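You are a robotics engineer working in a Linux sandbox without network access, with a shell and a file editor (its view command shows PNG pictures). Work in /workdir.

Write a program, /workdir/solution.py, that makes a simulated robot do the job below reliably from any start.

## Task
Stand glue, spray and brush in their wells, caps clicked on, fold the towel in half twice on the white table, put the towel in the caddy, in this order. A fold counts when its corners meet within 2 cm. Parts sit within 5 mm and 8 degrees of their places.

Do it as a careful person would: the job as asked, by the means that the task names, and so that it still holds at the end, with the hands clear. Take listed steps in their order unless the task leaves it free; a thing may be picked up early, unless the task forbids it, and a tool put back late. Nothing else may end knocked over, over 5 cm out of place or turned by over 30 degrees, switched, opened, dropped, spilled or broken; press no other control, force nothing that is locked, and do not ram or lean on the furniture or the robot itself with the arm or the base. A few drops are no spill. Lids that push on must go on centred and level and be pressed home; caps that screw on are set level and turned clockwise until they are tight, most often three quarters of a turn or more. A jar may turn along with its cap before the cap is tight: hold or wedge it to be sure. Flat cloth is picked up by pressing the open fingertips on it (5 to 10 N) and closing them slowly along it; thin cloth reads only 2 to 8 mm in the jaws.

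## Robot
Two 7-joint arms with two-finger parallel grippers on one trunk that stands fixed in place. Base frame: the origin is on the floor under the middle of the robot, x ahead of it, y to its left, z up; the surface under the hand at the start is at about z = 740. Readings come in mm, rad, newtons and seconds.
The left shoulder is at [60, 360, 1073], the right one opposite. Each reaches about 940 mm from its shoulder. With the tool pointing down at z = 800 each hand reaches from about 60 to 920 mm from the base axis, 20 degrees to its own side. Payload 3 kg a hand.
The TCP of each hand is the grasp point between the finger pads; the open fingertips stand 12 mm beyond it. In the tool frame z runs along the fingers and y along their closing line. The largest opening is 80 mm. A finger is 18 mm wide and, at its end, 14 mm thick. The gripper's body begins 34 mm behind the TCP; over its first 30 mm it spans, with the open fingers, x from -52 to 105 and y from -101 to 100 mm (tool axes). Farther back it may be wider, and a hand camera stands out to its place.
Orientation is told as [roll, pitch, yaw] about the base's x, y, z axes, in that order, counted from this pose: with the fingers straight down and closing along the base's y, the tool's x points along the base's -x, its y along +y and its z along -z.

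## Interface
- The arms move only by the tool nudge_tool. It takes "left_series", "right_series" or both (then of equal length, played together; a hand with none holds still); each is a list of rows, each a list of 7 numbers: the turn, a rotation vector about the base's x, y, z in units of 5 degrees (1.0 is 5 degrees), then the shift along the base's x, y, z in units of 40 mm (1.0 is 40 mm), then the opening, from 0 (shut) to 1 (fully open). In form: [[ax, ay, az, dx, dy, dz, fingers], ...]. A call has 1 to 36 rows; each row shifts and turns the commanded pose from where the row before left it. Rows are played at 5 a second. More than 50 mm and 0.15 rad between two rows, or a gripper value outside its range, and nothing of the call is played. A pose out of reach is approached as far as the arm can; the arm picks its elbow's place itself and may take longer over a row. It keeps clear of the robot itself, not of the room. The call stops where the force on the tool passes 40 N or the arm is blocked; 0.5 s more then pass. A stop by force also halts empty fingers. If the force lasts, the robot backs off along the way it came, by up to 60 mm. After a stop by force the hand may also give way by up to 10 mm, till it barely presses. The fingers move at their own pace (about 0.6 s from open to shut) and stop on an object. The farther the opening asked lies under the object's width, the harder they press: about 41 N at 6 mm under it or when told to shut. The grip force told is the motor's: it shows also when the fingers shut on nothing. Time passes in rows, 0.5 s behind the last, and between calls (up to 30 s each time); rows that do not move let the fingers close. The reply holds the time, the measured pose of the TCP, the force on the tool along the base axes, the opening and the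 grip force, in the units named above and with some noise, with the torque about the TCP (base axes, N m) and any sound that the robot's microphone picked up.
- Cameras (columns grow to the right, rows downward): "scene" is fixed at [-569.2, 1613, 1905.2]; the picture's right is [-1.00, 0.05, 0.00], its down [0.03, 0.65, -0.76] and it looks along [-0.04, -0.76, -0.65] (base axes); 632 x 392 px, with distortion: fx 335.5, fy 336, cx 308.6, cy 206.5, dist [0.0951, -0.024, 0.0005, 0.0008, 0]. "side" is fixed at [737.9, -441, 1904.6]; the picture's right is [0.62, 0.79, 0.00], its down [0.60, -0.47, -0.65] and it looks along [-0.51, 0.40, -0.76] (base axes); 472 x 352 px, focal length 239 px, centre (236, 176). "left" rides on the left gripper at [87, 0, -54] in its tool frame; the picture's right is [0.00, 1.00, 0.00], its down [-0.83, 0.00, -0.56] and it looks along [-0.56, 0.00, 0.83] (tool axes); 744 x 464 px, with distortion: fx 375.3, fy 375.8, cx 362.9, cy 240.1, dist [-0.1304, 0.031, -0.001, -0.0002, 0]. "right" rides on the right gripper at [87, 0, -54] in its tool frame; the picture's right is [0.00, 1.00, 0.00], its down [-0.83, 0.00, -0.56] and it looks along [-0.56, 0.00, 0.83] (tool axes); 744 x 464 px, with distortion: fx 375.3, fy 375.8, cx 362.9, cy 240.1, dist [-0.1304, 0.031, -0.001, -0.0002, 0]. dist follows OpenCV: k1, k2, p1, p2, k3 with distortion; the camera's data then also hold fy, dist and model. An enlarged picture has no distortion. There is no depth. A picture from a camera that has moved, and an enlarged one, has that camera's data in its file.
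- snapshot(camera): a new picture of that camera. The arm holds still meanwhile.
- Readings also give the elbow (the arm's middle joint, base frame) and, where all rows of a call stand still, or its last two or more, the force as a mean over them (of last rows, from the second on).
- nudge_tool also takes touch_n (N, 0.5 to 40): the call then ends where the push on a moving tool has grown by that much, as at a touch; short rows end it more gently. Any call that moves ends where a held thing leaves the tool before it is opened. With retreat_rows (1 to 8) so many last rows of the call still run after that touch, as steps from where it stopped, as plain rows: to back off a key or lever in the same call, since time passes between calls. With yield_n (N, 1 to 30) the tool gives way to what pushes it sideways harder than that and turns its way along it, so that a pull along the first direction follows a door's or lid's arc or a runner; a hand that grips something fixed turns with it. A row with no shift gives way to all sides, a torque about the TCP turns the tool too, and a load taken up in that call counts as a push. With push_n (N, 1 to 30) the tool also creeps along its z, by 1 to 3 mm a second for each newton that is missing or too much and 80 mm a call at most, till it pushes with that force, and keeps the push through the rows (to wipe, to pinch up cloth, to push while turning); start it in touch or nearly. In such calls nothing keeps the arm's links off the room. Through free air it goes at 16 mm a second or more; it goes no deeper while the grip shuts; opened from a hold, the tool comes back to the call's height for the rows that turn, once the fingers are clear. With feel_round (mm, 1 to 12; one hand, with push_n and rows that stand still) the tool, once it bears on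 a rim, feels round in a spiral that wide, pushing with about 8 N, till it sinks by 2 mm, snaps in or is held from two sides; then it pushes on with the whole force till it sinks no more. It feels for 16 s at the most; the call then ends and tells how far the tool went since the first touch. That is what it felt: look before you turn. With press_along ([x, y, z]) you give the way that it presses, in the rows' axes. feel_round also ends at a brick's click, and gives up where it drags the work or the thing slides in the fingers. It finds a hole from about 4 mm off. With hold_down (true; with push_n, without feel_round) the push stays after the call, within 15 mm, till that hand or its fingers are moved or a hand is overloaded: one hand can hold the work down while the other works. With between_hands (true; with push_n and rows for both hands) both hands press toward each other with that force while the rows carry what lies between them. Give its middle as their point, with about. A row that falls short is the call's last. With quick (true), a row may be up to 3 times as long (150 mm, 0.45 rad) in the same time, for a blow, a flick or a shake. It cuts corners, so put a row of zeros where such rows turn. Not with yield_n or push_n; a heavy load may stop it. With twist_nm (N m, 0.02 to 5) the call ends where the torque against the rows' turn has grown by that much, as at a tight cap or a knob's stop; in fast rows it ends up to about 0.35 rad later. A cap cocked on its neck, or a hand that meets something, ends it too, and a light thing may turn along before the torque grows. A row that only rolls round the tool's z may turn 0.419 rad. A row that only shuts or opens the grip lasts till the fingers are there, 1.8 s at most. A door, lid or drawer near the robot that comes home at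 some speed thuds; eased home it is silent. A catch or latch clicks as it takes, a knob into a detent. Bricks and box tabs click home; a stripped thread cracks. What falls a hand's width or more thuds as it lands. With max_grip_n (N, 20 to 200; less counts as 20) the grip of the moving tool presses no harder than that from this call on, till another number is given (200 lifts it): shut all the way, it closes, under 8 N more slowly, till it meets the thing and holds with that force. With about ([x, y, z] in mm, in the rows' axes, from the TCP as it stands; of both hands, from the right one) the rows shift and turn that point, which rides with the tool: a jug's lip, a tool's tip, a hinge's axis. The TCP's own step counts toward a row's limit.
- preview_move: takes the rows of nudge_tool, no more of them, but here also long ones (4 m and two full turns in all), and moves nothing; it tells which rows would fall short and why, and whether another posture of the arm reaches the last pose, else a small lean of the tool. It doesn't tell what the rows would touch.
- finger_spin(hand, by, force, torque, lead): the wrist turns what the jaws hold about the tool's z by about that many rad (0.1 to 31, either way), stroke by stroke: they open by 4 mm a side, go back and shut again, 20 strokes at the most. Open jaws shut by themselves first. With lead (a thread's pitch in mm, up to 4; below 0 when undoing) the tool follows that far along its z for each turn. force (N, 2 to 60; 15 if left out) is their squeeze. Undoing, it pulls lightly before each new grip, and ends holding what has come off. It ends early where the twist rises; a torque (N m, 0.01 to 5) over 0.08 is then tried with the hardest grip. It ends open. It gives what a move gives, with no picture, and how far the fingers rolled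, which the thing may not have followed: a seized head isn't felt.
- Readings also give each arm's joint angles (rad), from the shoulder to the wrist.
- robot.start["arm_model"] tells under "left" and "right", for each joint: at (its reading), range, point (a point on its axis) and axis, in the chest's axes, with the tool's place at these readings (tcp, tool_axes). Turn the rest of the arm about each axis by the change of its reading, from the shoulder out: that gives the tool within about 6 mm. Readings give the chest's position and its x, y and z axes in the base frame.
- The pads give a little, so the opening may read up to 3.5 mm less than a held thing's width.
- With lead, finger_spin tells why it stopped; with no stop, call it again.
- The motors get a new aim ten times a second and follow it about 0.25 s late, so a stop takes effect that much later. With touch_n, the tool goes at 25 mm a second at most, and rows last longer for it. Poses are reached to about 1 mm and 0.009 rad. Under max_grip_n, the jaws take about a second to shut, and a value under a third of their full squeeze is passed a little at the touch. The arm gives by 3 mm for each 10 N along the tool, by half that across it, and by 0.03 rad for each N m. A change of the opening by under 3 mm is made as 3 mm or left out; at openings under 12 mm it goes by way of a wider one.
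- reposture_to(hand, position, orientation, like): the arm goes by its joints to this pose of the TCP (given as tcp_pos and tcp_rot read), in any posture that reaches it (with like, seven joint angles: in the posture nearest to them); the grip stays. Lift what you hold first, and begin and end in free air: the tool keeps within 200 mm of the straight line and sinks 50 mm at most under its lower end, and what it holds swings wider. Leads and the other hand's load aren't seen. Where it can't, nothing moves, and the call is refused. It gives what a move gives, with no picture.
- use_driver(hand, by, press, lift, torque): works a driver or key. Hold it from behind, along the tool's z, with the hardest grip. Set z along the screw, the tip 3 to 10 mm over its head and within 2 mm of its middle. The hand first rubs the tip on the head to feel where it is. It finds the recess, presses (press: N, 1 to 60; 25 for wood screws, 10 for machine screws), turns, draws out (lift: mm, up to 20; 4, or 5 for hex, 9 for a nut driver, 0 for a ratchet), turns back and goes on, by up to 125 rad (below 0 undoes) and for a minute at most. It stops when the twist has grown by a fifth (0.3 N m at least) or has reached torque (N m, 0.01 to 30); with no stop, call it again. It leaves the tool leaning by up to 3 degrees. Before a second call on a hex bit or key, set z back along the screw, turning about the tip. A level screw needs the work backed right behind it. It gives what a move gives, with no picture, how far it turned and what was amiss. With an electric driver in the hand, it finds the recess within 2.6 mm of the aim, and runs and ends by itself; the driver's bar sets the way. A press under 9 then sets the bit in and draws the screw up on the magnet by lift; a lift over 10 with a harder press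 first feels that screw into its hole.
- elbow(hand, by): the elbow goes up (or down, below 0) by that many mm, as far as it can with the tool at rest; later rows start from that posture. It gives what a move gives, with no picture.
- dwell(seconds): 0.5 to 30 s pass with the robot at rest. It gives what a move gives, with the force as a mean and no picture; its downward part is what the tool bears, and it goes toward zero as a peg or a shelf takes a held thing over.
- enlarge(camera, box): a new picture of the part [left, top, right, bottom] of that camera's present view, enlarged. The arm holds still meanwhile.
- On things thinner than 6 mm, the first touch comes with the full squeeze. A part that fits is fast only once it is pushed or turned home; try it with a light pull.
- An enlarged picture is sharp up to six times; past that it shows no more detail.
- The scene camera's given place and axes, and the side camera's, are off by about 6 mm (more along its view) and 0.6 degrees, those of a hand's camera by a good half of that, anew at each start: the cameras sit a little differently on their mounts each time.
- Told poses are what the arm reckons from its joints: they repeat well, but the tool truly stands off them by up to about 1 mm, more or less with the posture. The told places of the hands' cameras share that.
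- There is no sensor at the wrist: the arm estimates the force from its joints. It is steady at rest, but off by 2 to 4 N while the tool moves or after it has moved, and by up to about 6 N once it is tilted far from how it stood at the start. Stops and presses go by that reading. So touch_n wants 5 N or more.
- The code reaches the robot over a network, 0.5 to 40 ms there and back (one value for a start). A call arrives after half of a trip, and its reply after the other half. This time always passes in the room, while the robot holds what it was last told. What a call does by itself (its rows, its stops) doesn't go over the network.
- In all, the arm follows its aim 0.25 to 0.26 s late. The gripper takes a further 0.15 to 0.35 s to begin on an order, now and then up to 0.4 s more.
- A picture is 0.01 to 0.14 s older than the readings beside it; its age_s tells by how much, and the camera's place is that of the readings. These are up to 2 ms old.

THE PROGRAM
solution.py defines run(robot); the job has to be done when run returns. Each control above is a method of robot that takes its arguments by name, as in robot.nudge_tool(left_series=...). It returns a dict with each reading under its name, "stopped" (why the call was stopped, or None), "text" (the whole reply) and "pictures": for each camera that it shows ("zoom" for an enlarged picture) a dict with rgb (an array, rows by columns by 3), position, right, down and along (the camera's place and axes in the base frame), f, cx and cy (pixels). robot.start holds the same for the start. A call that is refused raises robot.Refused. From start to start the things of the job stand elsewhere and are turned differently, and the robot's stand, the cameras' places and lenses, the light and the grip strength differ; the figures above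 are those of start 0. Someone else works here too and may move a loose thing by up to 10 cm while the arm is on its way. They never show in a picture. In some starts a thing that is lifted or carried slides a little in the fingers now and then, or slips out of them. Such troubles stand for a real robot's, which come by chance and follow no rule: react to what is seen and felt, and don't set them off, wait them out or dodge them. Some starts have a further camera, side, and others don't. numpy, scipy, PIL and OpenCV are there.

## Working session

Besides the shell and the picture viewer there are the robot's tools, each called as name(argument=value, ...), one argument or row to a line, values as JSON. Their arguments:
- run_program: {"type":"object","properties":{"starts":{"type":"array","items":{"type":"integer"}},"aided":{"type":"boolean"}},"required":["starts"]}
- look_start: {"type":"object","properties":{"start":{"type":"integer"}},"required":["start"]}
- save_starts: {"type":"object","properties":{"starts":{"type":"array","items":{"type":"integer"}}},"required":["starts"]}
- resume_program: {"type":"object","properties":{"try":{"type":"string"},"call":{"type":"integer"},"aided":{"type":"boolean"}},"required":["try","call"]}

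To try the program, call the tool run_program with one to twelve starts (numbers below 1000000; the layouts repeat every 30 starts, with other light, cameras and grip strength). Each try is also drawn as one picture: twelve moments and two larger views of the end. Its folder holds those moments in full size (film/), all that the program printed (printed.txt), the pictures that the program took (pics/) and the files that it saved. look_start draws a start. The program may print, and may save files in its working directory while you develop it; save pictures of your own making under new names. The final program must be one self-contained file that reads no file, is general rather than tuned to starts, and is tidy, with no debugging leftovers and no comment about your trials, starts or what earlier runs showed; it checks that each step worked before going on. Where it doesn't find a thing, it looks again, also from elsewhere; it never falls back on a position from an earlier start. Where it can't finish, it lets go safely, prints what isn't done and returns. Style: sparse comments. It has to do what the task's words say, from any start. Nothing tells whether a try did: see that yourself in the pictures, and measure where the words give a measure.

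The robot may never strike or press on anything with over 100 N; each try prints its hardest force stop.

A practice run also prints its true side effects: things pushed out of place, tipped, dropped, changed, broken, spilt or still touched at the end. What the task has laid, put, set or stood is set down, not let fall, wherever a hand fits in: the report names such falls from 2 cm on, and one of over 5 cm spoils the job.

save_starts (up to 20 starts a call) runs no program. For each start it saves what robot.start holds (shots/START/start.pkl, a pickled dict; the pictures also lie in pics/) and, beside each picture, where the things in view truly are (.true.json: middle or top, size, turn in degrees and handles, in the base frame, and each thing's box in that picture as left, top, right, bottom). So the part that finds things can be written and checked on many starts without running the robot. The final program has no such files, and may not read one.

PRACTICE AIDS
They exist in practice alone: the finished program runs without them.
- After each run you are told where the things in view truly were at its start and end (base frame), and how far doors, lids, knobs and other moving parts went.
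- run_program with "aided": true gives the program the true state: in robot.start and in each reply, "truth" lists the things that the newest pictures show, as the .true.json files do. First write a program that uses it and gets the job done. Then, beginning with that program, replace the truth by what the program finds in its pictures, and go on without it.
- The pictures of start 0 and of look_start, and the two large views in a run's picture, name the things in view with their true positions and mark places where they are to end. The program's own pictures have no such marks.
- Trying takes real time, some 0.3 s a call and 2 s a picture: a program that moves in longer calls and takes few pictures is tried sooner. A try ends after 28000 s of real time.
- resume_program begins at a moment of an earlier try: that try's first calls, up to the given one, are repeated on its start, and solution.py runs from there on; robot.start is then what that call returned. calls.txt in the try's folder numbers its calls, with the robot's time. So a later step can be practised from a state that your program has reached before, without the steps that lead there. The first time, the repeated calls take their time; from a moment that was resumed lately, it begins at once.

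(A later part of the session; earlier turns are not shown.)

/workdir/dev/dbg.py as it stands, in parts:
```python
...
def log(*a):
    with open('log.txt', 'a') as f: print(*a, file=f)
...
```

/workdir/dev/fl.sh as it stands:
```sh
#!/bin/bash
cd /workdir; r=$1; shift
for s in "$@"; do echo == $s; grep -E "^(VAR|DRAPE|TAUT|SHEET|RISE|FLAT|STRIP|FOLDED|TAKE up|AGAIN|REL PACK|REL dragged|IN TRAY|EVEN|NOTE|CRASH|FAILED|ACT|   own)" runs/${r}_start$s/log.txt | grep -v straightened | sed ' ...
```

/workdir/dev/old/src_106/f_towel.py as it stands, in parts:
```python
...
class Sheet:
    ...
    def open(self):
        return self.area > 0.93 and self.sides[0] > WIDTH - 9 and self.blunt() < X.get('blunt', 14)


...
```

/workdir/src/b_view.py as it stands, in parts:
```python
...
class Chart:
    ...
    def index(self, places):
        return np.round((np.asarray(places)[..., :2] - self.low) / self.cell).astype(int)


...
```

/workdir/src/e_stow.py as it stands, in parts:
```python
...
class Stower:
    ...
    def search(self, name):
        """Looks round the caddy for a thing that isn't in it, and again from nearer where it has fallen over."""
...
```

```bash
cd /workdir && bash dev/fl.sh 118 66 67 68 70 71 72 74 | grep -vE "^ (two|one|smooth)|^   \||^ fold[12] |^FLAT|^FOLDED 1"
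```

```text
== 66
RISE [(10.6), (0.0)]
NOTE lost
RISE [(6.1), (6.6)]
STRIP top-bottom [[-5, 15, 10], [-1, 2, 2]]
RISE [(18.9), (6.3)]
RISE [(3.3), (13.8)]
RISE [(8.5), (1.0)]
RISE [(7.3), (3.2)]
STRIP top-bottom [[-1, 1, 4], [5, 5, 9]]
RISE [(5.4), (4.6)]
TAKE up  [2.2, 3.8] [-1, -3]
AGAIN True [158. 316.] [5. 3. 4. 6.]
TAKE up  [2.2, 4.0] [-1, -2]
AGAIN True [161. 319.] [11.  7.  7.  9.]
TAKE up  [3.6, 4.8] [0, -2]
REL PACKET spread 40 / 41 [[30, 21, 6], [0, -6, 14], [0, 2, 4], [0, -2, 1]] [29.6, 29.6]
FOLDED 2 True False
RISE [(5.9), (-0.0)]
STRIP top-bottom [[4, 3, 8], [2, 5, 7]]
RISE [(3.4), (9.8)]
TAKE up  [4.0, 3.8] [0, -2]
REL PACKET spread 10 / 11 [[6, 2, 3], [0, 1, 4], [-4, -1, 4], [0, -2, 11]] [29.8, 30.0]
FOLDED 2 True True
EVEN [159.9 162.3] 0 2.2 slack 3.8
RISE [(4.3)]
REL dragged spread 16 / 17 [[-10, -3, 10], [-2, -2, 12], [5, 2, 9], [2, 8, 14]] [4.0, 80.0]
IN TRAY [162. 166.] 0.257 [15.  7.  4. 12.] 1422.9
== 67
NOTE felt 2.3
NOTE felt -1.0
RISE [(15.5), (13.1)]
RISE [(11.4), (-4.9)]
RISE [(11.6), (3.8)]
RISE [(8.3), (-2.8)]
STRIP top-bottom [[1, -3, 2], [0, -4, 2]]
RISE [(8.4), (-1.5)]
TAKE up  [4.3, 3.9] [-1, 1]
REL PACKET spread 12 / 13 [[-4, 1, 6], [6, -1, 1], [4, 3, 2], [-6, -2, 6]] [30.0, 30.0]
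FOLDED 2 True True
EVEN [161. 163.] 4 1.8 slack 1.3
RISE [(5.6)]
REL dragged spread 12 / 13 [[-4, 2, 12], [0, -4, 5], [2, -2, 6], [0, 8, 11]] [3.9, 80.0]
IN TRAY [161. 165.] 0.256 [12.  7.  6.  5.] 667.2
== 68
NOTE felt 2.7
RISE [(7.1), (3.3)]
RISE [(9.5), (2.9)]
RISE [(-4.0), (6.2)]
STRIP top-bottom [[-1, 1, 2], [3, 5, 2]]
RISE [(2.9), (1.5)]
TAKE up  [2.2, 4.4] [-1, -2]
AGAIN True [157. 317.] [5. 7. 5. 3.]
TAKE up  [3.1, 4.4] [0, -2]
AGAIN True [162. 318.] [ 9. 10. 10.  9.]
TAKE up  [3.5, 4.4] [0, -1]
REL PACKET spread 27 / 27 [[11, 9, 2], [9, 2, 6], [-12, -5, 1], [-9, -2, 1]] [29.7, 30.6]
FOLDED 2 True False
NOTE separate ['left', 'right']
NOTE lost
RISE [(9.1), (-0.7)]
RISE [(3.8), (0.4)]
STRIP top-bottom [[1, -17, 4], [24, -15, 0]]
RISE [(7.2), (5.8)]
RISE [(2.8), (4.6)]
STRIP top-bottom [[0, 0, 7], [19, 16, 3]]
RISE [(6.5), (2.6)]
TAKE up  [4.4, 4.4] [0, -1]
REL PACKET spread 22 / 23 [[4, 7, 1], [8, -15, 6], [-6, 0, 2], [-4, 0, 1]] [29.9, 30.4]
FOLDED 2 True True
EVEN [163.1 163.3] 13 1.9 slack 4.1
RISE [(11.9)]
REL dragged spread 28 / 29 [[-7, 4, 5], [21, 4, 12], [2, -6, 7], [-2, -4, 5]] [4.0, 80.1]
IN TRAY [165. 167.] 0.258 [ 9.  4. 16.  7.] 1530.6
== 70
RISE [(-0.5), (-14.0)]
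STRIP top-bottom [[2, -7, 5], [2, -5, 1]]
RISE [(-0.1), (-8.3)]
TAKE up  [2.2, 0.0] [-1, 1]
AGAIN True [162. 320.] [10.  5.  8.  8.]
TAKE up  [2.2, 4.1] [2, 2]
AGAIN True [161. 317.] [10.  5.  9.  5.]
TAKE up  [2.2, 4.4] [1, 2]
AGAIN True [160. 317.] [9. 4. 6. 4.]
TAKE up  [3.0, 4.1] [0, 1]
AGAIN True [159. 319.] [7. 3. 6. 9.]
TAKE up  [4.8, 3.7] [-1, 1]
REL PACKET spread 13 / 13 [[-2, 2, 4], [-6, -2, 7], [2, 6, 6], [4, -2, 1]] [29.6, 30.3]
FOLDED 2 True True
EVEN [162.3 162.7] 12 1.6 slack 1.3
RISE [(1.9), (-9.8)]
STRIP top-bottom [[-14, -11, 2], [1, -9, 5]]
NOTE separate []
NOTE mishap the right hand was stopped on its way: out of reach
RISE [(12.9), (-10.8)]
RISE [(-12.3), (-0.6)]
STRIP top-bottom [[-1, 4, 2], [0, 6, 1]]
RISE [(7.0), (-9.5)]
TAKE up  [4.1, 3.3] [0, 2]
REL PACKET spread 8 / 10 [[-4, 1, 7], [4, 0, 8], [2, 0, 1], [-2, -4, 1]] [30.3, 29.6]
FOLDED 2 True True
EVEN [160.1 162.5] 0 1.6 slack 4.0
RISE [(5.9)]
REL dragged spread 7 / 11 [[0, 2, 13], [-1, -5, 14], [5, -2, 5], [0, 2, 5]] [3.3, 79.9]
IN TRAY [159. 160.] 0.24 [26.  5.  4.  5.] 1451.2
== 71
RISE [(-1.5), (4.6)]
STRIP top-bottom [[-2, 3, 2], [5, 5, 2]]
RISE [(3.3), (1.0)]
TAKE up  [3.5, 4.2] [1, 1]
REL PACKET spread 17 / 17 [[6, 2, 1], [2, -1, 1], [-2, 1, 3], [-2, -12, 6]] [29.4, 30.4]
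FOLDED 2 True True
EVEN [159.1 160.8] 0 2.4 slack 0.7
RISE [(6.6)]
REL dragged spread 20 / 21 [[-8, -4, 5], [-2, -2, 5], [2, 2, 7], [4, 12, 11]] [3.8, 80.0]
IN TRAY [163. 165.] 0.257 [ 5.  7.  5. 12.] 474.3
== 72
NOTE desync left [-2.  3. -9.]
NOTE desync left [ 1. -2. 10.]
RISE [(-3.9), (5.0)]
STRIP top-bottom [[0, 2, 8], [3, 1, 3]]
RISE [(10.7), (1.8)]
TAKE up  [4.2, 3.8] [-1, -1]
REL PACKET spread 7 / 13 [[-2, 0, 11], [0, 0, 13], [5, 0, 1], [0, -2, 5]] [30.2, 30.2]
FOLDED 2 True True
EVEN [160.7 162.9] 0 1.6 slack 0.7
RISE [(12.0)]
REL dragged spread 5 / 14 [[0, -1, 16], [3, 0, 18], [0, 4, 5], [-1, 0, 10]] [3.0, 80.0]
IN TRAY [160. 162.] 0.231 [ 4.  9. 41.  6.] 482.1
== 74
NOTE desync left [ -1.   0. -10.]
NOTE desync left [ 2. -1. 10.]
RISE [(3.1), (5.7)]
STRIP top-bottom [[-2, -5, 1], [1, -2, 3]]
RISE [(6.5), (3.9)]
TAKE up  [4.3, 4.3] [-2, -3]
REL PACKET spread 13 / 13 [[-2, -5, 3], [-2, 0, 1], [8, 4, 1], [2, 0, 11]] [30.4, 30.4]
FOLDED 2 True True
EVEN [161.5 161.9] 0 2.3 slack 0.9
RISE [(11.7)]
REL dragged spread 21 / 21 [[5, 6, 7], [-2, -2, 6], [-14, -4, 7], [2, 2, 12]] [3.8, 80.0]
IN TRAY [155. 168.] 0.24 [ 6. 12. 10. 28.] 544.5
```

```bash
cd /workdir && cat > dev/t22.py <<'EOF'
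import re,glob,sys,ast
for d in sorted(sum((glob.glob('runs/%s_*'%r) for r in sys.argv[1:]),[])):
    L=open(d+'/log.txt').read().split('\n'); first=False
    for i,l in enumerate(L):
        if l.startswith('STRIP top'): first=True; st=l[17:]
        if l.startswith('ACT fold2') and first:
            first=False; seg=[]
            for m in L[i+1:i+30]:
                if m.startswith('TAKE up'): up=m; break
                if m.startswith('TAKE left'): lf=m
                g=re.search(r'\| L (\[.*?\]) r(\[.*?\]) F(\[.*?\]) w([\d.]+) g(\d+)',m)
                if g: seg.append((eval(g[1]),eval(g[2]),eval(g[3]),float(g[4]),int(g[5])))
            free=seg[0][2][2]; k=next(k for k,s in enumerate(seg) if s[3]<30)
            print(d[5:].replace('_start',':'),'up',re.findall(r'\[([\d.]+), [\d.]+\]',up)[-1],'xy',[round(v) for v in seg[k][0][:2]],'free',free,'press z %.1f F %.1f w %.1f'%(seg[k-1][0][2],seg[k-1][2][2]-free,seg[k-1][3]),'shut z %.1f F %.1f w %.1f g%d'%(seg[k][0][2],seg[k][2][2]-free,seg[k][3],seg[k][4]),seg[k][1],ast.literal_eval(lf[10:lf.index(']]')+2])[2:],ast.literal_eval(st)[0])
EOF
python3 dev/t22.py 115 117 118 | sort -k3 -n
```

```text
115:55 up 0 xy [448, -172] free 1.9 press z 756.2 F 11.4 w 43.8 shut z 756.4 F 10.1 w 2.1 g30 [-1, -19, -1] [[3, 26, 11], [3, 25, 1]] [-1, -3, 11]
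117:62 up 0 xy [451, -215] free 1.2 press z 756.0 F 11.4 w 43.6 shut z 756.1 F 10.4 w 4.4 g18 [0, -19, 0] [[3, 24, 5], [3, 24, 3]] [1, -1, 2]
118:70 up 0 xy [449, -131] free -0.3 press z 756.3 F 10.3 w 40.7 shut z 756.6 F 10.2 w 4.4 g22 [0, -19, 0] [[4, 26, 8], [4, 26, 6]] [-1, 4, 2]
118:75 up 0 xy [451, -210] free 3.3 press z 756.4 F 11.0 w 41.0 shut z 756.6 F 9.6 w 2.9 g22 [0, -19, -1] [[2, 24, 3], [3, 24, 1]] [1, 1, 2]
115:58 up 1 xy [447, -184] free 2.8 press z 756.8 F 10.7 w 43.7 shut z 757.0 F 10.0 w 4.2 g18 [0, -19, 1] [[3, 24, 3], [2, 25, 4]] [4, 5, 0]
115:58 up 1 xy [448, -180] free 0.4 press z 756.8 F 12.1 w 44.1 shut z 756.9 F 10.8 w 2.3 g22 [-1, -19, 1] [[3, 24, 6], [3, 22, 5]] [-2, 4, 2]
115:58 up 1 xy [448, -182] free 3.2 press z 756.5 F 10.7 w 44.1 shut z 756.4 F 11.9 w 2.7 g22 [0, -19, 0] [[4, 26, 14], [6, 22, 1]] [4, -2, 13]
117:49 up 1 xy [447, -69] free 2.3 press z 756.7 F 12.4 w 41.0 shut z 757.0 F 8.8 w 3.5 g22 [0, -19, 0] [[3, 21, 13], [3, 21, 1]] [0, -3, 11]
118:69 up 1 xy [450, -72] free 0.9 press z 756.5 F 10.8 w 40.9 shut z 756.5 F 10.4 w 2.9 g22 [0, -19, 0] [[3, 23, 6], [2, 23, 1]] [-2, -3, 4]
118:69 up 1 xy [450, -72] free 2.4 press z 756.4 F 12.1 w 40.9 shut z 756.4 F 12.5 w 2.9 g23 [-1, -19, 0] [[5, 23, 3], [6, 23, 1]] [1, -3, 2]
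118:71 up 1 xy [448, -132] free 2.1 press z 756.6 F 11.0 w 40.6 shut z 757.3 F 11.7 w 3.5 g36 [-1, -19, 1] [[5, 20, 3], [4, 20, 1]] [-2, 3, 2]
118:75 up 1 xy [449, -213] free 1.3 press z 756.5 F 11.8 w 40.6 shut z 756.6 F 12.2 w 3.2 g22 [0, -19, -1] [[6, 24, 3], [5, 25, 1]] [2, -2, 2]
118:69 up 2 xy [449, -73] free 1.9 press z 756.4 F 10.2 w 41.2 shut z 756.3 F 11.0 w 2.9 g23 [0, -19, 1] [[2, 24, 5], [2, 24, 6]] [0, -6, 0]
118:75 up 2 xy [451, -212] free 5.0 press z 756.1 F 11.2 w 40.6 shut z 756.4 F 10.0 w 3.5 g22 [0, -19, 0] [[3, 28, 7], [2, 28, 2]] [-1, -7, 6]
118:77 up 2 xy [486, -261] free 1.2 press z 756.4 F 11.0 w 41.0 shut z 756.7 F 11.3 w 3.0 g22 [0, -19, 0] [[3, 25, 3], [2, 24, 1]] [0, -3, 2]
115:54 up 2.2 xy [450, -233] free 0.7 press z 756.3 F 11.1 w 43.7 shut z 756.4 F 12.4 w 7.4 g4 [0, -19, 1] [[2, 26, 12], [0, 27, 1]] [6, -10, 11]
118:66 up 2.2 xy [448, -193] free 1.0 press z 756.7 F 10.6 w 40.6 shut z 756.5 F 9.0 w 2.2 g26 [0, -19, 0] [[5, 25, 6], [5, 24, 5]] [-1, 1, 4]
118:68 up 2.2 xy [491, -272] free 2.4 press z 756.1 F 12.4 w 41.1 shut z 756.3 F 10.4 w 2.2 g20 [0, -19, 1] [[4, 23, 6], [3, 23, 5]] [-1, 1, 2]
118:70 up 2.2 xy [450, -126] free 0.2 press z 756.4 F 12.8 w 41.1 shut z 756.4 F 10.1 w 5.5 g4 [0, -19, 0] [[6, 19, 9], [7, 15, 1]] [2, -7, 5]
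115:54 up 2.5 xy [450, -230] free 1.6 press z 756.5 F 11.7 w 44.0 shut z 756.8 F 11.1 w 2.5 g8 [-1, -19, 0] [[4, 24, 6], [4, 25, 1]] [1, 0, 3]
115:65 up 2.5 xy [446, -73] free 0.4 press z 756.4 F 11.5 w 44.2 shut z 756.7 F 11.8 w 2.5 g8 [-1, -19, 0] [[3, 23, 21], [3, 23, 7]] [8, -8, 14]
118:77 up 2.7 xy [486, -264] free -1.3 press z 756.7 F 10.2 w 41.0 shut z 757.1 F 11.1 w 3.0 g22 [-1, -19, 0] [[7, 23, 8], [7, 22, 6]] [-12, 15, 3]
115:54 up 2.8 xy [449, -230] free 1.0 press z 756.5 F 11.2 w 44.0 shut z 756.5 F 10.4 w 7.1 g4 [0, -19, 0] [[4, 24, 2], [4, 22, 1]] [-1, 5, 1]
115:54 up 2.8 xy [450, -231] free 1.3 press z 756.7 F 10.2 w 43.7 shut z 756.8 F 7.9 w 6.5 g2 [0, -19, -1] [[5, 25, 2], [6, 23, 1]] [-2, 4, 1]
115:54 up 2.8 xy [451, -234] free 1.1 press z 756.5 F 10.4 w 44.0 shut z 756.5 F 10.6 w 5.9 g5 [0, -19, 0] [[2, 28, 14], [1, 28, 3]] [3, -11, 10]
115:56 up 3.0 xy [489, -160] free -0.4 press z 756.5 F 11.1 w 44.0 shut z 756.6 F 10.1 w 3.0 g20 [0, -19, 1] [[3, 25, 9], [3, 25, 1]] [4, -7, 9]
115:64 up 3.0 xy [450, -286] free 1.2 press z 756.2 F 11.2 w 44.0 shut z 756.3 F 11.1 w 8.5 g4 [-1, -19, 1] [[5, 25, 10], [4, 25, 1]] [4, -15, 9]
115:62 up 3.2 xy [452, -272] free 0.9 press z 756.4 F 11.6 w 44.0 shut z 756.4 F 12.1 w 3.2 g18 [0, -19, -1] [[5, 24, 6], [4, 24, 5]] [0, 2, 1]
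115:56 up 3.3 xy [487, -163] free 1.4 press z 756.8 F 10.5 w 44.0 shut z 757.0 F 9.7 w 3.3 g20 [0, -19, 1] [[-2, 35, 12], [3, 26, 1]] [1, 1, 11]
115:54 up 3.4 xy [449, -232] free -0.7 press z 756.5 F 10.6 w 43.7 shut z 756.5 F 10.1 w 5.3 g4 [0, -19, 1] [[3, 24, 7], [4, 23, 1]] [1, 4, 6]
115:65 up 3.4 xy [447, -71] free -0.1 press z 757.3 F 10.8 w 44.2 shut z 757.5 F 8.3 w 3.6 g21 [-1, -19, 1] [[2, 28, 11], [6, 26, 1]] [3, -8, 11]
115:57 up 3.7 xy [450, -234] free 1.4 press z 756.4 F 11.8 w 43.9 shut z 756.5 F 9.6 w 3.7 g22 [-1, -19, 0] [[2, 27, 5], [3, 27, 1]] [0, -4, 4]
115:65 up 3.9 xy [449, -70] free 0.6 press z 756.1 F 12.3 w 44.2 shut z 756.8 F 11.4 w 8.1 g21 [-1, -18, 0] [[6, 33, 25], [7, 25, 11]] [10, -12, 14]
115:59 up 4.0 xy [448, -253] free 0.5 press z 756.1 F 11.5 w 44.3 shut z 756.3 F 9.9 w 4.0 g23 [-1, -19, 0] [[2, 29, 8], [2, 28, 1]] [-1, -3, 6]
117:64 up 4.0 xy [450, -223] free 0.1 press z 756.2 F 12.2 w 41.0 shut z 756.2 F 10.4 w 4.2 g22 [0, -18, 0] [[4, 24, 6], [4, 24, 5]] [1, -1, 2]
118:66 up 4.0 xy [449, -192] free -0.2 press z 756.4 F 10.8 w 41.2 shut z 756.3 F 11.8 w 4.0 g26 [0, -19, 1] [[3, 25, 9], [4, 25, 1]] [4, 3, 8]
115:60 up 4.2 xy [448, -173] free -0.1 press z 756.6 F 11.5 w 43.9 shut z 756.7 F 11.4 w 4.3 g19 [-1, -19, 2] [[0, 26, 3], [1, 26, 1]] [2, -4, 2]
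115:61 up 4.2 xy [447, -185] free 0.5 press z 756.6 F 11.2 w 44.1 shut z 756.4 F 11.4 w 4.2 g22 [0, -19, 0] [[2, 28, 4], [3, 27, 3]] [0, 3, 2]
118:72 up 4.2 xy [450, -191] free -0.6 press z 756.5 F 11.3 w 41.0 shut z 756.5 F 11.1 w 4.2 g21 [0, -19, 0] [[4, 25, 7], [5, 25, 1]] [0, 2, 8]
118:67 up 4.3 xy [451, -154] free 0.0 press z 756.5 F 10.2 w 41.0 shut z 756.7 F 9.9 w 4.3 g22 [-1, -19, 1] [[6, 25, 7], [6, 24, 5]] [1, -3, 2]
118:74 up 4.3 xy [448, -149] free 0.4 press z 756.7 F 12.0 w 41.1 shut z 756.6 F 11.1 w 4.3 g20 [0, -19, 1] [[3, 23, 6], [2, 24, 4]] [-2, -5, 1]
115:63 up 4.4 xy [450, -262] free 2.1 press z 756.3 F 10.2 w 44.0 shut z 756.2 F 8.7 w 4.4 g15 [-1, -19, 0] [[5, 24, 12], [5, 24, 1]] [1, 2, 11]
117:56 up 4.4 xy [486, -213] free 1.0 press z 756.7 F 10.5 w 41.1 shut z 756.8 F 10.8 w 4.4 g21 [0, -19, 1] [[4, 25, 4], [4, 26, 1]] [-1, -1, 5]
118:68 up 4.4 xy [489, -274] free 1.4 press z 756.1 F 10.0 w 41.1 shut z 756.1 F 8.0 w 4.4 g22 [-1, -19, 1] [[0, 27, 11], [0, 27, 3]] [0, 0, 7]
115:61 up 4.9 xy [445, -183] free -0.2 press z 756.5 F 11.9 w 43.8 shut z 756.5 F 12.0 w 5.2 g18 [-1, -19, 1] [[-1, 31, 3], [0, 31, 1]] [1, -1, 2]
115:64 up 5.0 xy [449, -280] free 1.1 press z 756.4 F 10.2 w 44.0 shut z 756.3 F 10.9 w 5.0 g15 [-1, -19, 1] [[6, 25, 6], [7, 24, 1]] [1, -2, 5]
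117:54 up 6.8 xy [450, -231] free 0.8 press z 756.3 F 11.8 w 43.4 shut z 756.5 F 8.7 w 7.4 g4 [0, -19, 0] [[6, 22, 7], [5, 22, 5]] [-1, 2, 2]
```

```bash
cd /workdir && for k in 41 42 43 44 45 47 49 51 52 54 56 57; do echo "--- e$k"; cat dev/e$k.py | cut -c1-210; done | head -230
```

```text
--- e41
exec(open('/workdir/dev/e40.py').read().split('def main')[0])
def zj(g, note, h='left'):
    z = g.call('enlarge', camera=h, box=[273, 250, 453, 460])['pictures']['zoom']['rgb']; cv2.imwrite('pic_%03d_%s.png' % (_N[0], note), np.clip(255 * (z[..., ::-1] / 200.) ** 0.6, 0, 255).astype(np.uint8))
def main(robot):
    v = dict(il=14, ir=12, F=14); g, b = resumed(robot); f = Folder(b); c0 = tc(g); f.place = c0.mean(0) + (78, 0, 0)
    s = f.look(420); mid, across, span = f.midline(s, s.lengthwise(), 0)
    mid = mid + toward(across) * (v['ir'] - v['il']) / 2; span -= v['il'] + v['ir']; t = (-8, -20)
    press2(f, abreast(at(mid, PRESS + 3), across, span, t), 80, v['F'])
    for j in (55, 30, 14, 0):
        g.play([{h: (None, None, j) for h in HANDS} | {'rows': 4, 'slow': True}], max_grip_n=200); take(g, c0, 'jaw %d' % j); zj(g, 'j%d' % j)
    for z in (765, 800, 860, 935):
        g.play([abreast(at(mid, z), across, span, t)], speed=60); take(g, c0, 'z%d' % z); zj(g, 'z%d' % z)
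    g.wait(10); take(g, c0, '10s')
--- e42
V = [dict(j1=18, j2=58), dict(j1=18, j2=58), dict(j1=0, j2=46), dict(j1=0, j2=46)]
def main(robot):
    v = dict(il=16, ir=12, F=11) | variant(V); g, b = resumed(robot); f = Folder(b); c0 = tc(g); f.place = c0.mean(0) + (78, 0, 0)
    s = f.look(420); mid, across, span = f.midline(s, s.lengthwise(), 0)
    mid = mid + toward(across) * (v['ir'] - v['il']) / 2; span -= v['il'] + v['ir']; t = (-8, -20)
    free = press2(f, abreast(at(mid, PRESS + 3), across, span, t), 44, v['F'])
    g.play([{h: (None, None, v['j1']) for h in HANDS}], max_grip_n=40); take(g, c0, 'first'); zj(g, 'first')
    down = {h: (g.aim[h][0],) for h in HANDS}
    g.play([{h: (g.aim[h][0] + 3.5 * UP,) for h in HANDS}, {h: (g.aim[h][0] + 8 * UP, None, v['j2']) for h in HANDS} | {'rows': 4}]); take(g, c0, 'open'); zj(g, 'open')
    g.play([down], speed=25); settle(g, HANDS, free, v['F'])
    g.play([{h: (None, None, 0) for h in HANDS}], max_grip_n=40); take(g, c0, 'shut')
    g.play([{h: (g.aim[h][0] + 3 * UP, None, 0) for h in HANDS}, {**{h: () for h in HANDS}, "rows": 2}], max_grip_n=200); zj(g, 'bite')
    g.play([abreast(at(mid, 935), across, span, t)], speed=100); take(g, c0, 'hang'); zj(g, 'hang')
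    y = f.side - 90
    g.play([abreast(vec(500, y, 930), a, span, t) for a in np.linspace(across, 90, 7)[1:]], speed=100, spin=0.1)
    f.lay(span, t, 330, 1, y, X['path2']); rel(g, 'PACKET')
--- e43
V = [dict(at='crease2'), dict(at='stack'), dict(at='centre'), dict(at='crease1')]
def top(f, note):
    s = f.look(330); rel(f.rig, note); return s
def main(robot):
    v = variant(V); g, b = resumed(robot); f = Folder(b); c0 = tc(g); f.place = c0.mean(0) + (78, -78, 0)
    s = top(f, 'before'); f.stand_by('right'); far, near = s.ends(vec(1, 0, 0))
    p, out, L = dict(crease2=((far['left'] + far['right']) / 2, 0, 150), crease1=((far['right'] + near['right']) / 2, -90, 150), stack=(near['left'], 135, 205), centre=(far['right'], -45, 205))[v['at']]
    inset = 15 if L < 200 else 24; h = 'left'
    yaw = out - 90 if out != 135 and out != -90 else out - 270 if out == 135 else 0
    if out == -45: yaw = 45
    side = 1 if wrap(yaw - out + 90) == 0 else -1
    pose = (at(p - inset * toward(out), PRESS + 5), tool(yaw)); mark(v['at'], [pose[0]])
    press2(f, {h: pose}, 52, 11)
    g.play([{h: (None, None, 0)}], max_grip_n=40); g.play([{h: (g.aim[h][0] + 3 * UP, None, 0)}, {h: (), "rows": 2}], max_grip_n=200); rel(g, 'nipped'); zj(g, 'nip')
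    g.play([{h: (at(p - 40 * toward(out), 800),)}], speed=60); rel(g, 'low'); pics(g, 'low', [h])
    g.play([{h: (at(p - 70 * toward(out), 760 + L + 25),)}], speed=80); rel(g, 'hang'); pics(g, 'hang', [h])
    def P(a, z, roll): return {h: (vec(380 + a, -100, z), turn((0, 1, 0), roll) @ tool(-90 * side))}
    e = L - 150
    g.play([{h: q} for q in sweep(h, g.aim[h], P(0, 935 + e, 0)[h])] + [P(0, 930 + e, 45)], speed=100, spin=0.1); g.wait(1)
    g.play([P(*q) for q in [(0, 900 + e, 45), (50 + e / 3, 870 + e / 2, 45), (100 + e, 835, 45), (130 + e, 812, 45), (165 + e, 778, 25), (180 + e, 764, 10)]], speed=100); rel(g, 'laid')
    f.let_go([h], 30, (10, 0, 0)); f.place = vec(480, -100, 0); top(f, 'after')
--- e44
V = [dict(slide=0, jaw=52, inset=15, dip=0, z=795), dict(slide=1, jaw=44, inset=12, dip=6, z=795)]
def top(f, note, h='left', p=None):
    g = f.rig; v = f.bench.overlook(h, p, 300, -90); s = find_sheet(v, 900); draw_sheet(g, v, s); rel(g, note); return s
def main(robot):
    v = variant(V); g, b = resumed(robot); f = Folder(b); c0 = tc(g); h = 'left'
    f.stand_by('right'); s = top(f, 'before', p=c0.mean(0) + (78, -78, 0)); far, near = s.ends(vec(1, 0, 0))
    m, out = s.box.mean(0), heading(s.axis(vec(1, 0, 0)))
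    if v['slide']:
        press2(f, {h: (at(m, PRESS + 7), tool(out - 90))}, 80, 8); z = g.aim[h][0][2]; rel(g, 'pressed')
        m2 = vec(430, -70, 0); g.play([{h: (at(m + (m2 - m) * k, z), tool(out - 90 + (90 - out) * k))} for k in (.25, .5, .75, 1)], speed=80, spin=0.1); rel(g, 'slid')
        g.move(h, at(m2, 830)); s = top(f, 'slid', p=m2); m, out = s.box.mean(0), heading(s.axis(vec(0, 1, 0)))
    R = 82 - v['inset']
    pose = (at(m + R * toward(out), PRESS + 4), nip_axes(toward(out), 1, 0, v['dip'])); mark('nip', [pose[0]])
    press2(f, {h: pose}, v['jaw'], 11)
    g.play([{h: (None, None, 0)}], max_grip_n=40); g.play([{h: (g.aim[h][0] + 3 * UP, None, 0)}, {h: (), "rows": 2}], max_grip_n=200); rel(g, 'nipped'); zj(g, 'nip')
    def P(p, a, z, roll=0): return {h: (at(p, z), turn(np.cross(UP, toward(a)), -roll) @ tool(a - 90))}
    g.play([P(m + R * toward(out), out, 775)], speed=50)
    if not v['slide']:
        g.play([P(m + R * toward(a), a, 775) for a in np.linspace(out, 105, 8)], speed=80, spin=0.1); rel(g, 'turned'); pics(g, 'turned', [h])
    z = v['z']; end = b.caddy.place((-66, -8, 0))
    g.play([P((425, 40), 95, z), P((425, 100), 85, z)], speed=80); rel(g, 'rim'); pics(g, 'rim', [h])
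    g.play([P((435, 160), 72, z), P((460, 225), 60, z), P(end - 15 * toward(52), 52, z - 10), P(end, 52, 766)], speed=80); rel(g, 'in'); pics(g, 'in', [h])
    free = {h: g.force(h)[2]}; g.move(h, at(end, 760), speed=20); settle(g, [h], free, 7); rel(g, 'down')
    g.play([{h: (None, None, v['jaw'])}]); rel(g, 'opened'); g.move(h, at(end, 900), speed=80); top(f, 'after', p=b.caddy.place((0, 0, 0)))
--- e45
V = [dict(jaw=52, inset=24, z=800)]
def topv(f, note, h='left', p=None):
    g = f.rig; v = f.bench.overlook(h, p, 300, -120); s = find_sheet(v, 900); draw_sheet(g, v, s); rel(g, note); return s
def main(robot):
    v = variant(V); g, b = resumed(robot); f = Folder(b); c0 = tc(g); h = 'left'
    f.stand_by('right'); s = topv(f, 'before', p=c0.mean(0) + (78, -78, 0))
    m = s.box.mean(0); out = heading(s.axis(vec(1, 0, 0))) - 45
    press2(f, {h: (at(m, PRESS + 7), tool(out - 90))}, 80, 8); z = g.aim[h][0][2]
    m2 = vec(560, -230, 0); g.play([{h: (at(m + (m2 - m) * k, z), tool(out - 90 + (135 - out) * k))} for k in (.25, .5, .75, 1)], speed=120, spin=0.145); rel(g, 'slid')
    g.move(h, at(m2, 830)); c = tc(g).mean(0); m = at(LAST['towel']['centre'], 0); out = heading(m - c); c = m + 112 * toward(out)
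    R = norm(c - m) - v['inset']
    pose = (at(m + R * toward(out), PRESS + 5), tool(out - 270)); mark('nip', [pose[0]])
    press2(f, {h: pose}, v['jaw'], 11)
    g.play([{h: (None, None, 0)}], max_grip_n=40); g.play([{h: (g.aim[h][0] + 3 * UP, None, 0)}, {h: (), "rows": 2}], max_grip_n=200); rel(g, 'nipped'); zj(g, 'nip')
    def P(p, a, z): return {h: (at(p, z), tool(a - 270))}
    p = m + R * toward(out); z = v['z']
    g.play([P(p + 10 * toward(out), out, z), P(p + 120 * toward(out), out, z)], speed=80); rel(g, 'dragged'); pics(g, 'drag', [h])
    p = p + 120 * toward(out); legs = []
    for a in np.linspace(out, 90, 6)[1:]: p = p + 18 * toward(a); legs.append(P(p, a, z))
    g.play(legs, speed=80); rel(g, 'curved')
    m = p - R * toward(95); g.play([P(m + R * toward(a), a, 780) for a in np.linspace(90, 45, 4)], speed=80); rel(g, 'turned'); pics(g, 'turn', [h])
    end = g.aim[h][0] + 5 * toward(45)
    g.move(h, at(end, 766), speed=50); free = {h: g.force(h)[2]}; g.move(h, at(end, 756), speed=20); settle(g, [h], free, 7); rel(g, 'down')
    g.play([{h: (None, None, v['jaw'])}]); rel(g, 'opened'); g.move(h, at(end, 900), speed=80); topv(f, 'after', p=m)
--- e47
_carry = Stower.carry
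DROP = {}
def carry(self, end):
    n = self.held.name; rng = DROP['rng']
    if n not in DROP:
        DROP[n] = rng.random() < DROP['p'].get(n, 0.7)
        if DROP[n]:
            a = self.pose(); f = rng.uniform(0.2, 1.0); h = self.hand
            b = sweep(h, a, end, 20)[int(f * 19)]
            _carry(self, (at(b[0], end[0][2]), b[1]))
            self.rig.play([{h: (self.rig.aim[h][0] + unit(at(end[0] - a[0], 0)) * 30, None, self.rig.width(h) + 10)}], speed=50)
            self.rig.wait(1); log('NOTE dropped', n, round(f, 2), 'call', _N[0]); raise Failed('dropped')
    return _carry(self, end)
Stower.carry = carry
def main(robot):
    DROP.update(rng=np.random.default_rng(int(abs(robot.start['left_tcp_pos'][0]) * 10)), p={'glue': .4, 'spray': .4, 'brush': .5, 'glue cap': 1, 'spray cap': 1})
    g = Rig(robot); b = Bench(g)
    g.travel('left', vec(430, 280, 1000), tool(-90), FULL, height=930); g.look('left')
    b.measure_table(); Stower(b).run(); log('STOWED at call', _N[0], g.read['time'])
--- e49
def prof(g, note, c0, h='left', pic=True):
    c = tc(g); o = sorted(range(4), key=lambda k: (c0[k, 1] < c0[:, 1].mean(), c0[k, 0]))
    log('P', note, 'L near,far R near,far', [I([c[k, 0], c[k, 2] - 740]) for k in o], 'hand', I(g.pos('left')))
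    if pic: z = g.call('snapshot', camera=h)['pictures'][h]['rgb']; cv2.imwrite('pic_%03d_%s.png' % (_N[0], note), z[60:, 100:640, ::-1])
V = ['edge', 'drag']
def main(robot):
    v = variant(V)
    g, b = resumed(robot); f = Folder(b); c0 = tc(g); f.place = c0.mean(0); s = f.look()
    middle, across, span = f.midline(s, s.axis(vec(1, 0, 0)), 16)
    f.nip(abreast(at(middle, PRESS), across, span, (0, 0)), 44)
    g.play([abreast(at(middle, 930), across, span, (0, 0))], speed=110)
    y, E = f.lane(), b.near
    def P(x, z, roll): return {h: (p, turn((0, 1, 0), roll) @ axes) for h, (p, axes) in abreast(vec(x, y, z), 90, span, (0, 0)).items()}
    if v == 'edge':
        g.play([P(420, 930, 20), P(E - 10, 930, 45)], speed=150); prof(g, 'hang', c0)
        path = [(E - 10, 825, 45), (E + 50, 820, 45), (E + 110, 815, 45), (E + 150, 810, 40), (560, 795, 20), (610, 770, 5), (632, 760, 0)]
    else:
        g.play([P(372, 930, 0)], speed=150); g.wait(1); prof(g, 'hang', c0)
        path = [(390, 897, 0), (450, 887, 0), (510, 875, 0), (560, 845, 0), (600, 805, 0), (640, 770, 0), (660, 760, 0)]
    for p in path:
        stop = g.play([P(*p)], speed=120); prof(g, 'x%d' % p[0] + str(stop or ''), c0)
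--- e51
def take(g, c0, note):
    c = tc(g); m = c0[:, 1].mean(); o = sorted(range(4), key=lambda k: (c0[k, 1] > m, -c0[k, 2]))
    log('TAKE', note, [I([c[k, 0] - c0[k, 0], (c[k, 1] - c0[k, 1]) * np.sign(m - c0[k, 1]), c[k, 2] - 740]) for k in o], [g.width(h) for h in HANDS], [round(g.force(h)[2]) for h in HANDS])
def zj(g, note, h='left'):
    z = g.call('enlarge', camera=h, box=[273, 250, 453, 460])['pictures']['zoom']['rgb']; cv2.imwrite('pic_%03d_%s.png' % (_N[0], note), np.clip(255 * (z[..., ::-1] / 200.) ** 0.6, 0, 255).astype(np.uint8))
V = [dict(G=20, jl=80, il=20, lift=14), dict(G=20, jl=62, il=20, lift=14)]
def main(robot):
    v = dict(il=16, ir=12, F=11, jl=44, jr=44, lift=8, G=40, to=0) | variant(V); g, b = resumed(robot); f = Folder(b); c0 = tc(g); f.place = c0.mean(0) + (78, 0, 0)
    s = f.look(420); middle, across, span = f.midline(s, s.lengthwise(), (v['il'], v['ir']))
    poses = abreast(at(middle, PRESS + 3), across, span, (-17, -17))
    legs = f.fold_legs(middle, across, span, (-17, -17), [(-17, -17), (-12, -20), (-8, -20)])
    f.go(f.approach(poses) + [{h: (p + 14 * UP, None, v['j' + h[0]]) for h, (p, _) in poses.items()} | {"speed": 100}])
    lag = {h: np.clip(g.aim[h][0] - g.pos(h), -2, 2) for h in poses}; free = {h: g.force(h)[2] for h in poses}
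    for h in HANDS[::-1]:
        g.play([{h: (poses[h][0] + lag[h] + UP,)}], speed=30); f.settle([h], free, v['F'])
        g.play([{h: (None, None, v['to'] * (h == 'left'))}], max_grip_n=v['G'])
        if h == 'right': g.shift(h, v['lift'] * UP, speed=40)
        take(g, c0, h)
    zj(g, 'shut')
    for z in (762, 860):
        g.play([abreast(at(middle, z), across, span, (-17, -17))], speed=80); take(g, c0, 'z%d g%d' % (z, g.read['left_grip_force'])); zj(g, 'z%d' % z)
    f.fold(legs); rel(g, 'PACKET'); f.look(350)
--- e52
def take(g, c0, note):
    c = tc(g); m = c0[:, 1].mean(); o = sorted(range(4), key=lambda k: (c0[k, 1] > m, -c0[k, 2]))
    log('TAKE', note, [I([c[k, 0] - c0[k, 0], (c[k, 1] - c0[k, 1]) * np.sign(m - c0[k, 1]), c[k, 2] - 740]) for k in o], [g.width(h) for h in HANDS], [round(g.force(h)[2]) for h in HANDS])
def zj(g, note, h='left'):
    z = g.call('enlarge', camera=h, box=[303, 290, 423, 440])['pictures']['zoom']['rgb']; cv2.imwrite('pic_%03d_%s.png' % (_N[0], note), np.clip(255 * (z[..., ::-1] / 200.) ** 0.6, 0, 255).astype(np.uint8))
def trial(f, v, name):
    g = f.rig; c0 = tc(g); f.place = c0.mean(0) + (78, 0, 0); log('TRIAL', name)
    s = f.look(420); middle, across, span = f.midline(s, s.lengthwise(), (v['il'], v['ir']))
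    poses = abreast(at(middle, PRESS + 3), across, span, v['t'])
    f.go(f.approach(poses) + [{h: (p + 14 * UP, None, v['j' + h[0]]) for h, (p, _) in poses.items()} | {"speed": 100}])
    lag = {h: np.clip(g.aim[h][0] - g.pos(h), -2, 2) for h in poses}; free = {h: g.force(h)[2] for h in poses}; down = {}
    for h in HANDS[::-1]:
        g.play([{h: (poses[h][0] + lag[h] + UP,)}], speed=30); f.settle([h], free, v['F'] if h == 'left' else 11); down[h] = (g.aim[h][0],)
        g.play([{h: (None, None, v['to'] * (h == 'left'))}], max_grip_n=v['G'])
        if h == 'right': g.shift(h, v['lift'] * UP, speed=40)
    if v.get('re'):
        g.grip('left', v['re']); f.settle(['left'], free, 15); g.grip('left', 0)
    take(g, c0, 'shut')
    g.play([abreast(at(middle, 778), across, span, v['t'])], speed=80); g.wait(1); take(g, c0, 'up g%d' % g.read['left_grip_force']); zj(g, name)
    g.play([down], speed=40); g.play([{h: (None, None, 70) for h in HANDS}]); g.play([{h: (at(g.aim[h][0], 800),) for h in HANDS}])
def main(robot):
    g, b = resumed(robot); f = Folder(b); base = dict(il=16, ir=12, F=11, jl=44, jr=44, lift=8, G=20, to=0, t=(-17, -17))
    for v in (dict(t=(-4, -22)), {}, dict(il=28, t=(-20, -20)), dict(jl=50), dict(F=20), dict(re=16), dict(il=9), {}):
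        trial(f, base | v, ''.join('%s%s' % kv for kv in v.items()).replace(' ', '') or 'base')
--- e54
def tent_fold(self, sheet, wide=80, narrow=40, rise=9, insets=(24, 16), lean=(-17, -17)):
    rig = self.rig
    middle, across, span = self.midline(sheet, sheet.lengthwise(), insets)
    poses = abreast(at(middle, PRESS + 3), across, span, lean)
    mark('fold2', [p for p, _ in poses.values()]); c = tc(rig)
    marks = self.hover(poses, wide)
    for h in HANDS: self.bear(h, *marks[h], 9)
    rig.play([{h: (None, None, narrow) for h in HANDS} | {"rows": 6, "slow": True}, {h: () for h in HANDS} | {"rows": 2}])
    take(rig, c, 'tent')
    rig.play([abreast(at(middle, PRESS + 3 + rise), across, span, lean)], speed=40)
    take(rig, c, 'risen'); rig.call('snapshot', camera='left')
    rig.play([{h: (None, None, 0) for h in HANDS}], max_grip_n=20)
    take(rig, c, 'shut'); rig.call('snapshot', camera='left')
    rig.play([abreast(at(middle, 790), across, span, lean)], speed=60)
    take(rig, c, 'up')
    kept = self.fold(middle, across, span, lean)
    rel(rig, 'PACKET')
    return kept
def run(robot):
    g, b = resumed(robot); f = Folder(b); f.place = at(np.mean(tc(g), 0), 0) + (80, 0, 0)
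    sheet = f.look(420)
    tent_fold(f, sheet)
    f.look(420)
    print(''.join(l for l in open('log.txt') if l.startswith(('TAKE', 'REL', 'SHEET'))))
--- e56
def run(robot):
    g, b = resumed(robot); f = Folder(b); f.place = at(np.mean(tc(g), 0), 0) + (80, 0, 0); rig = g; h = 'right'
    sheet = f.look(420)
    middle, across, span = f.midline(sheet, sheet.lengthwise(), (0, 0))
    one = lambda p, across=across: {h: abreast(p, across, 0, (0, 0))[h]}
    c = tc(rig)
    f.bear(h, *f.hover(one(at(middle, PRESS + 1)), 44)[h], 12)
    rig.grip(h, 0, max_grip_n=20); take(rig, c, 'shut')
    rig.play([one(at(middle, 775))], speed=60); take(rig, c, 'up')
    rig.play([one(at(middle, 830))], speed=60); take(rig, c, 'up2')
    rig.play([one(at(middle, 930))], speed=100); rel(rig, 'hang')
```

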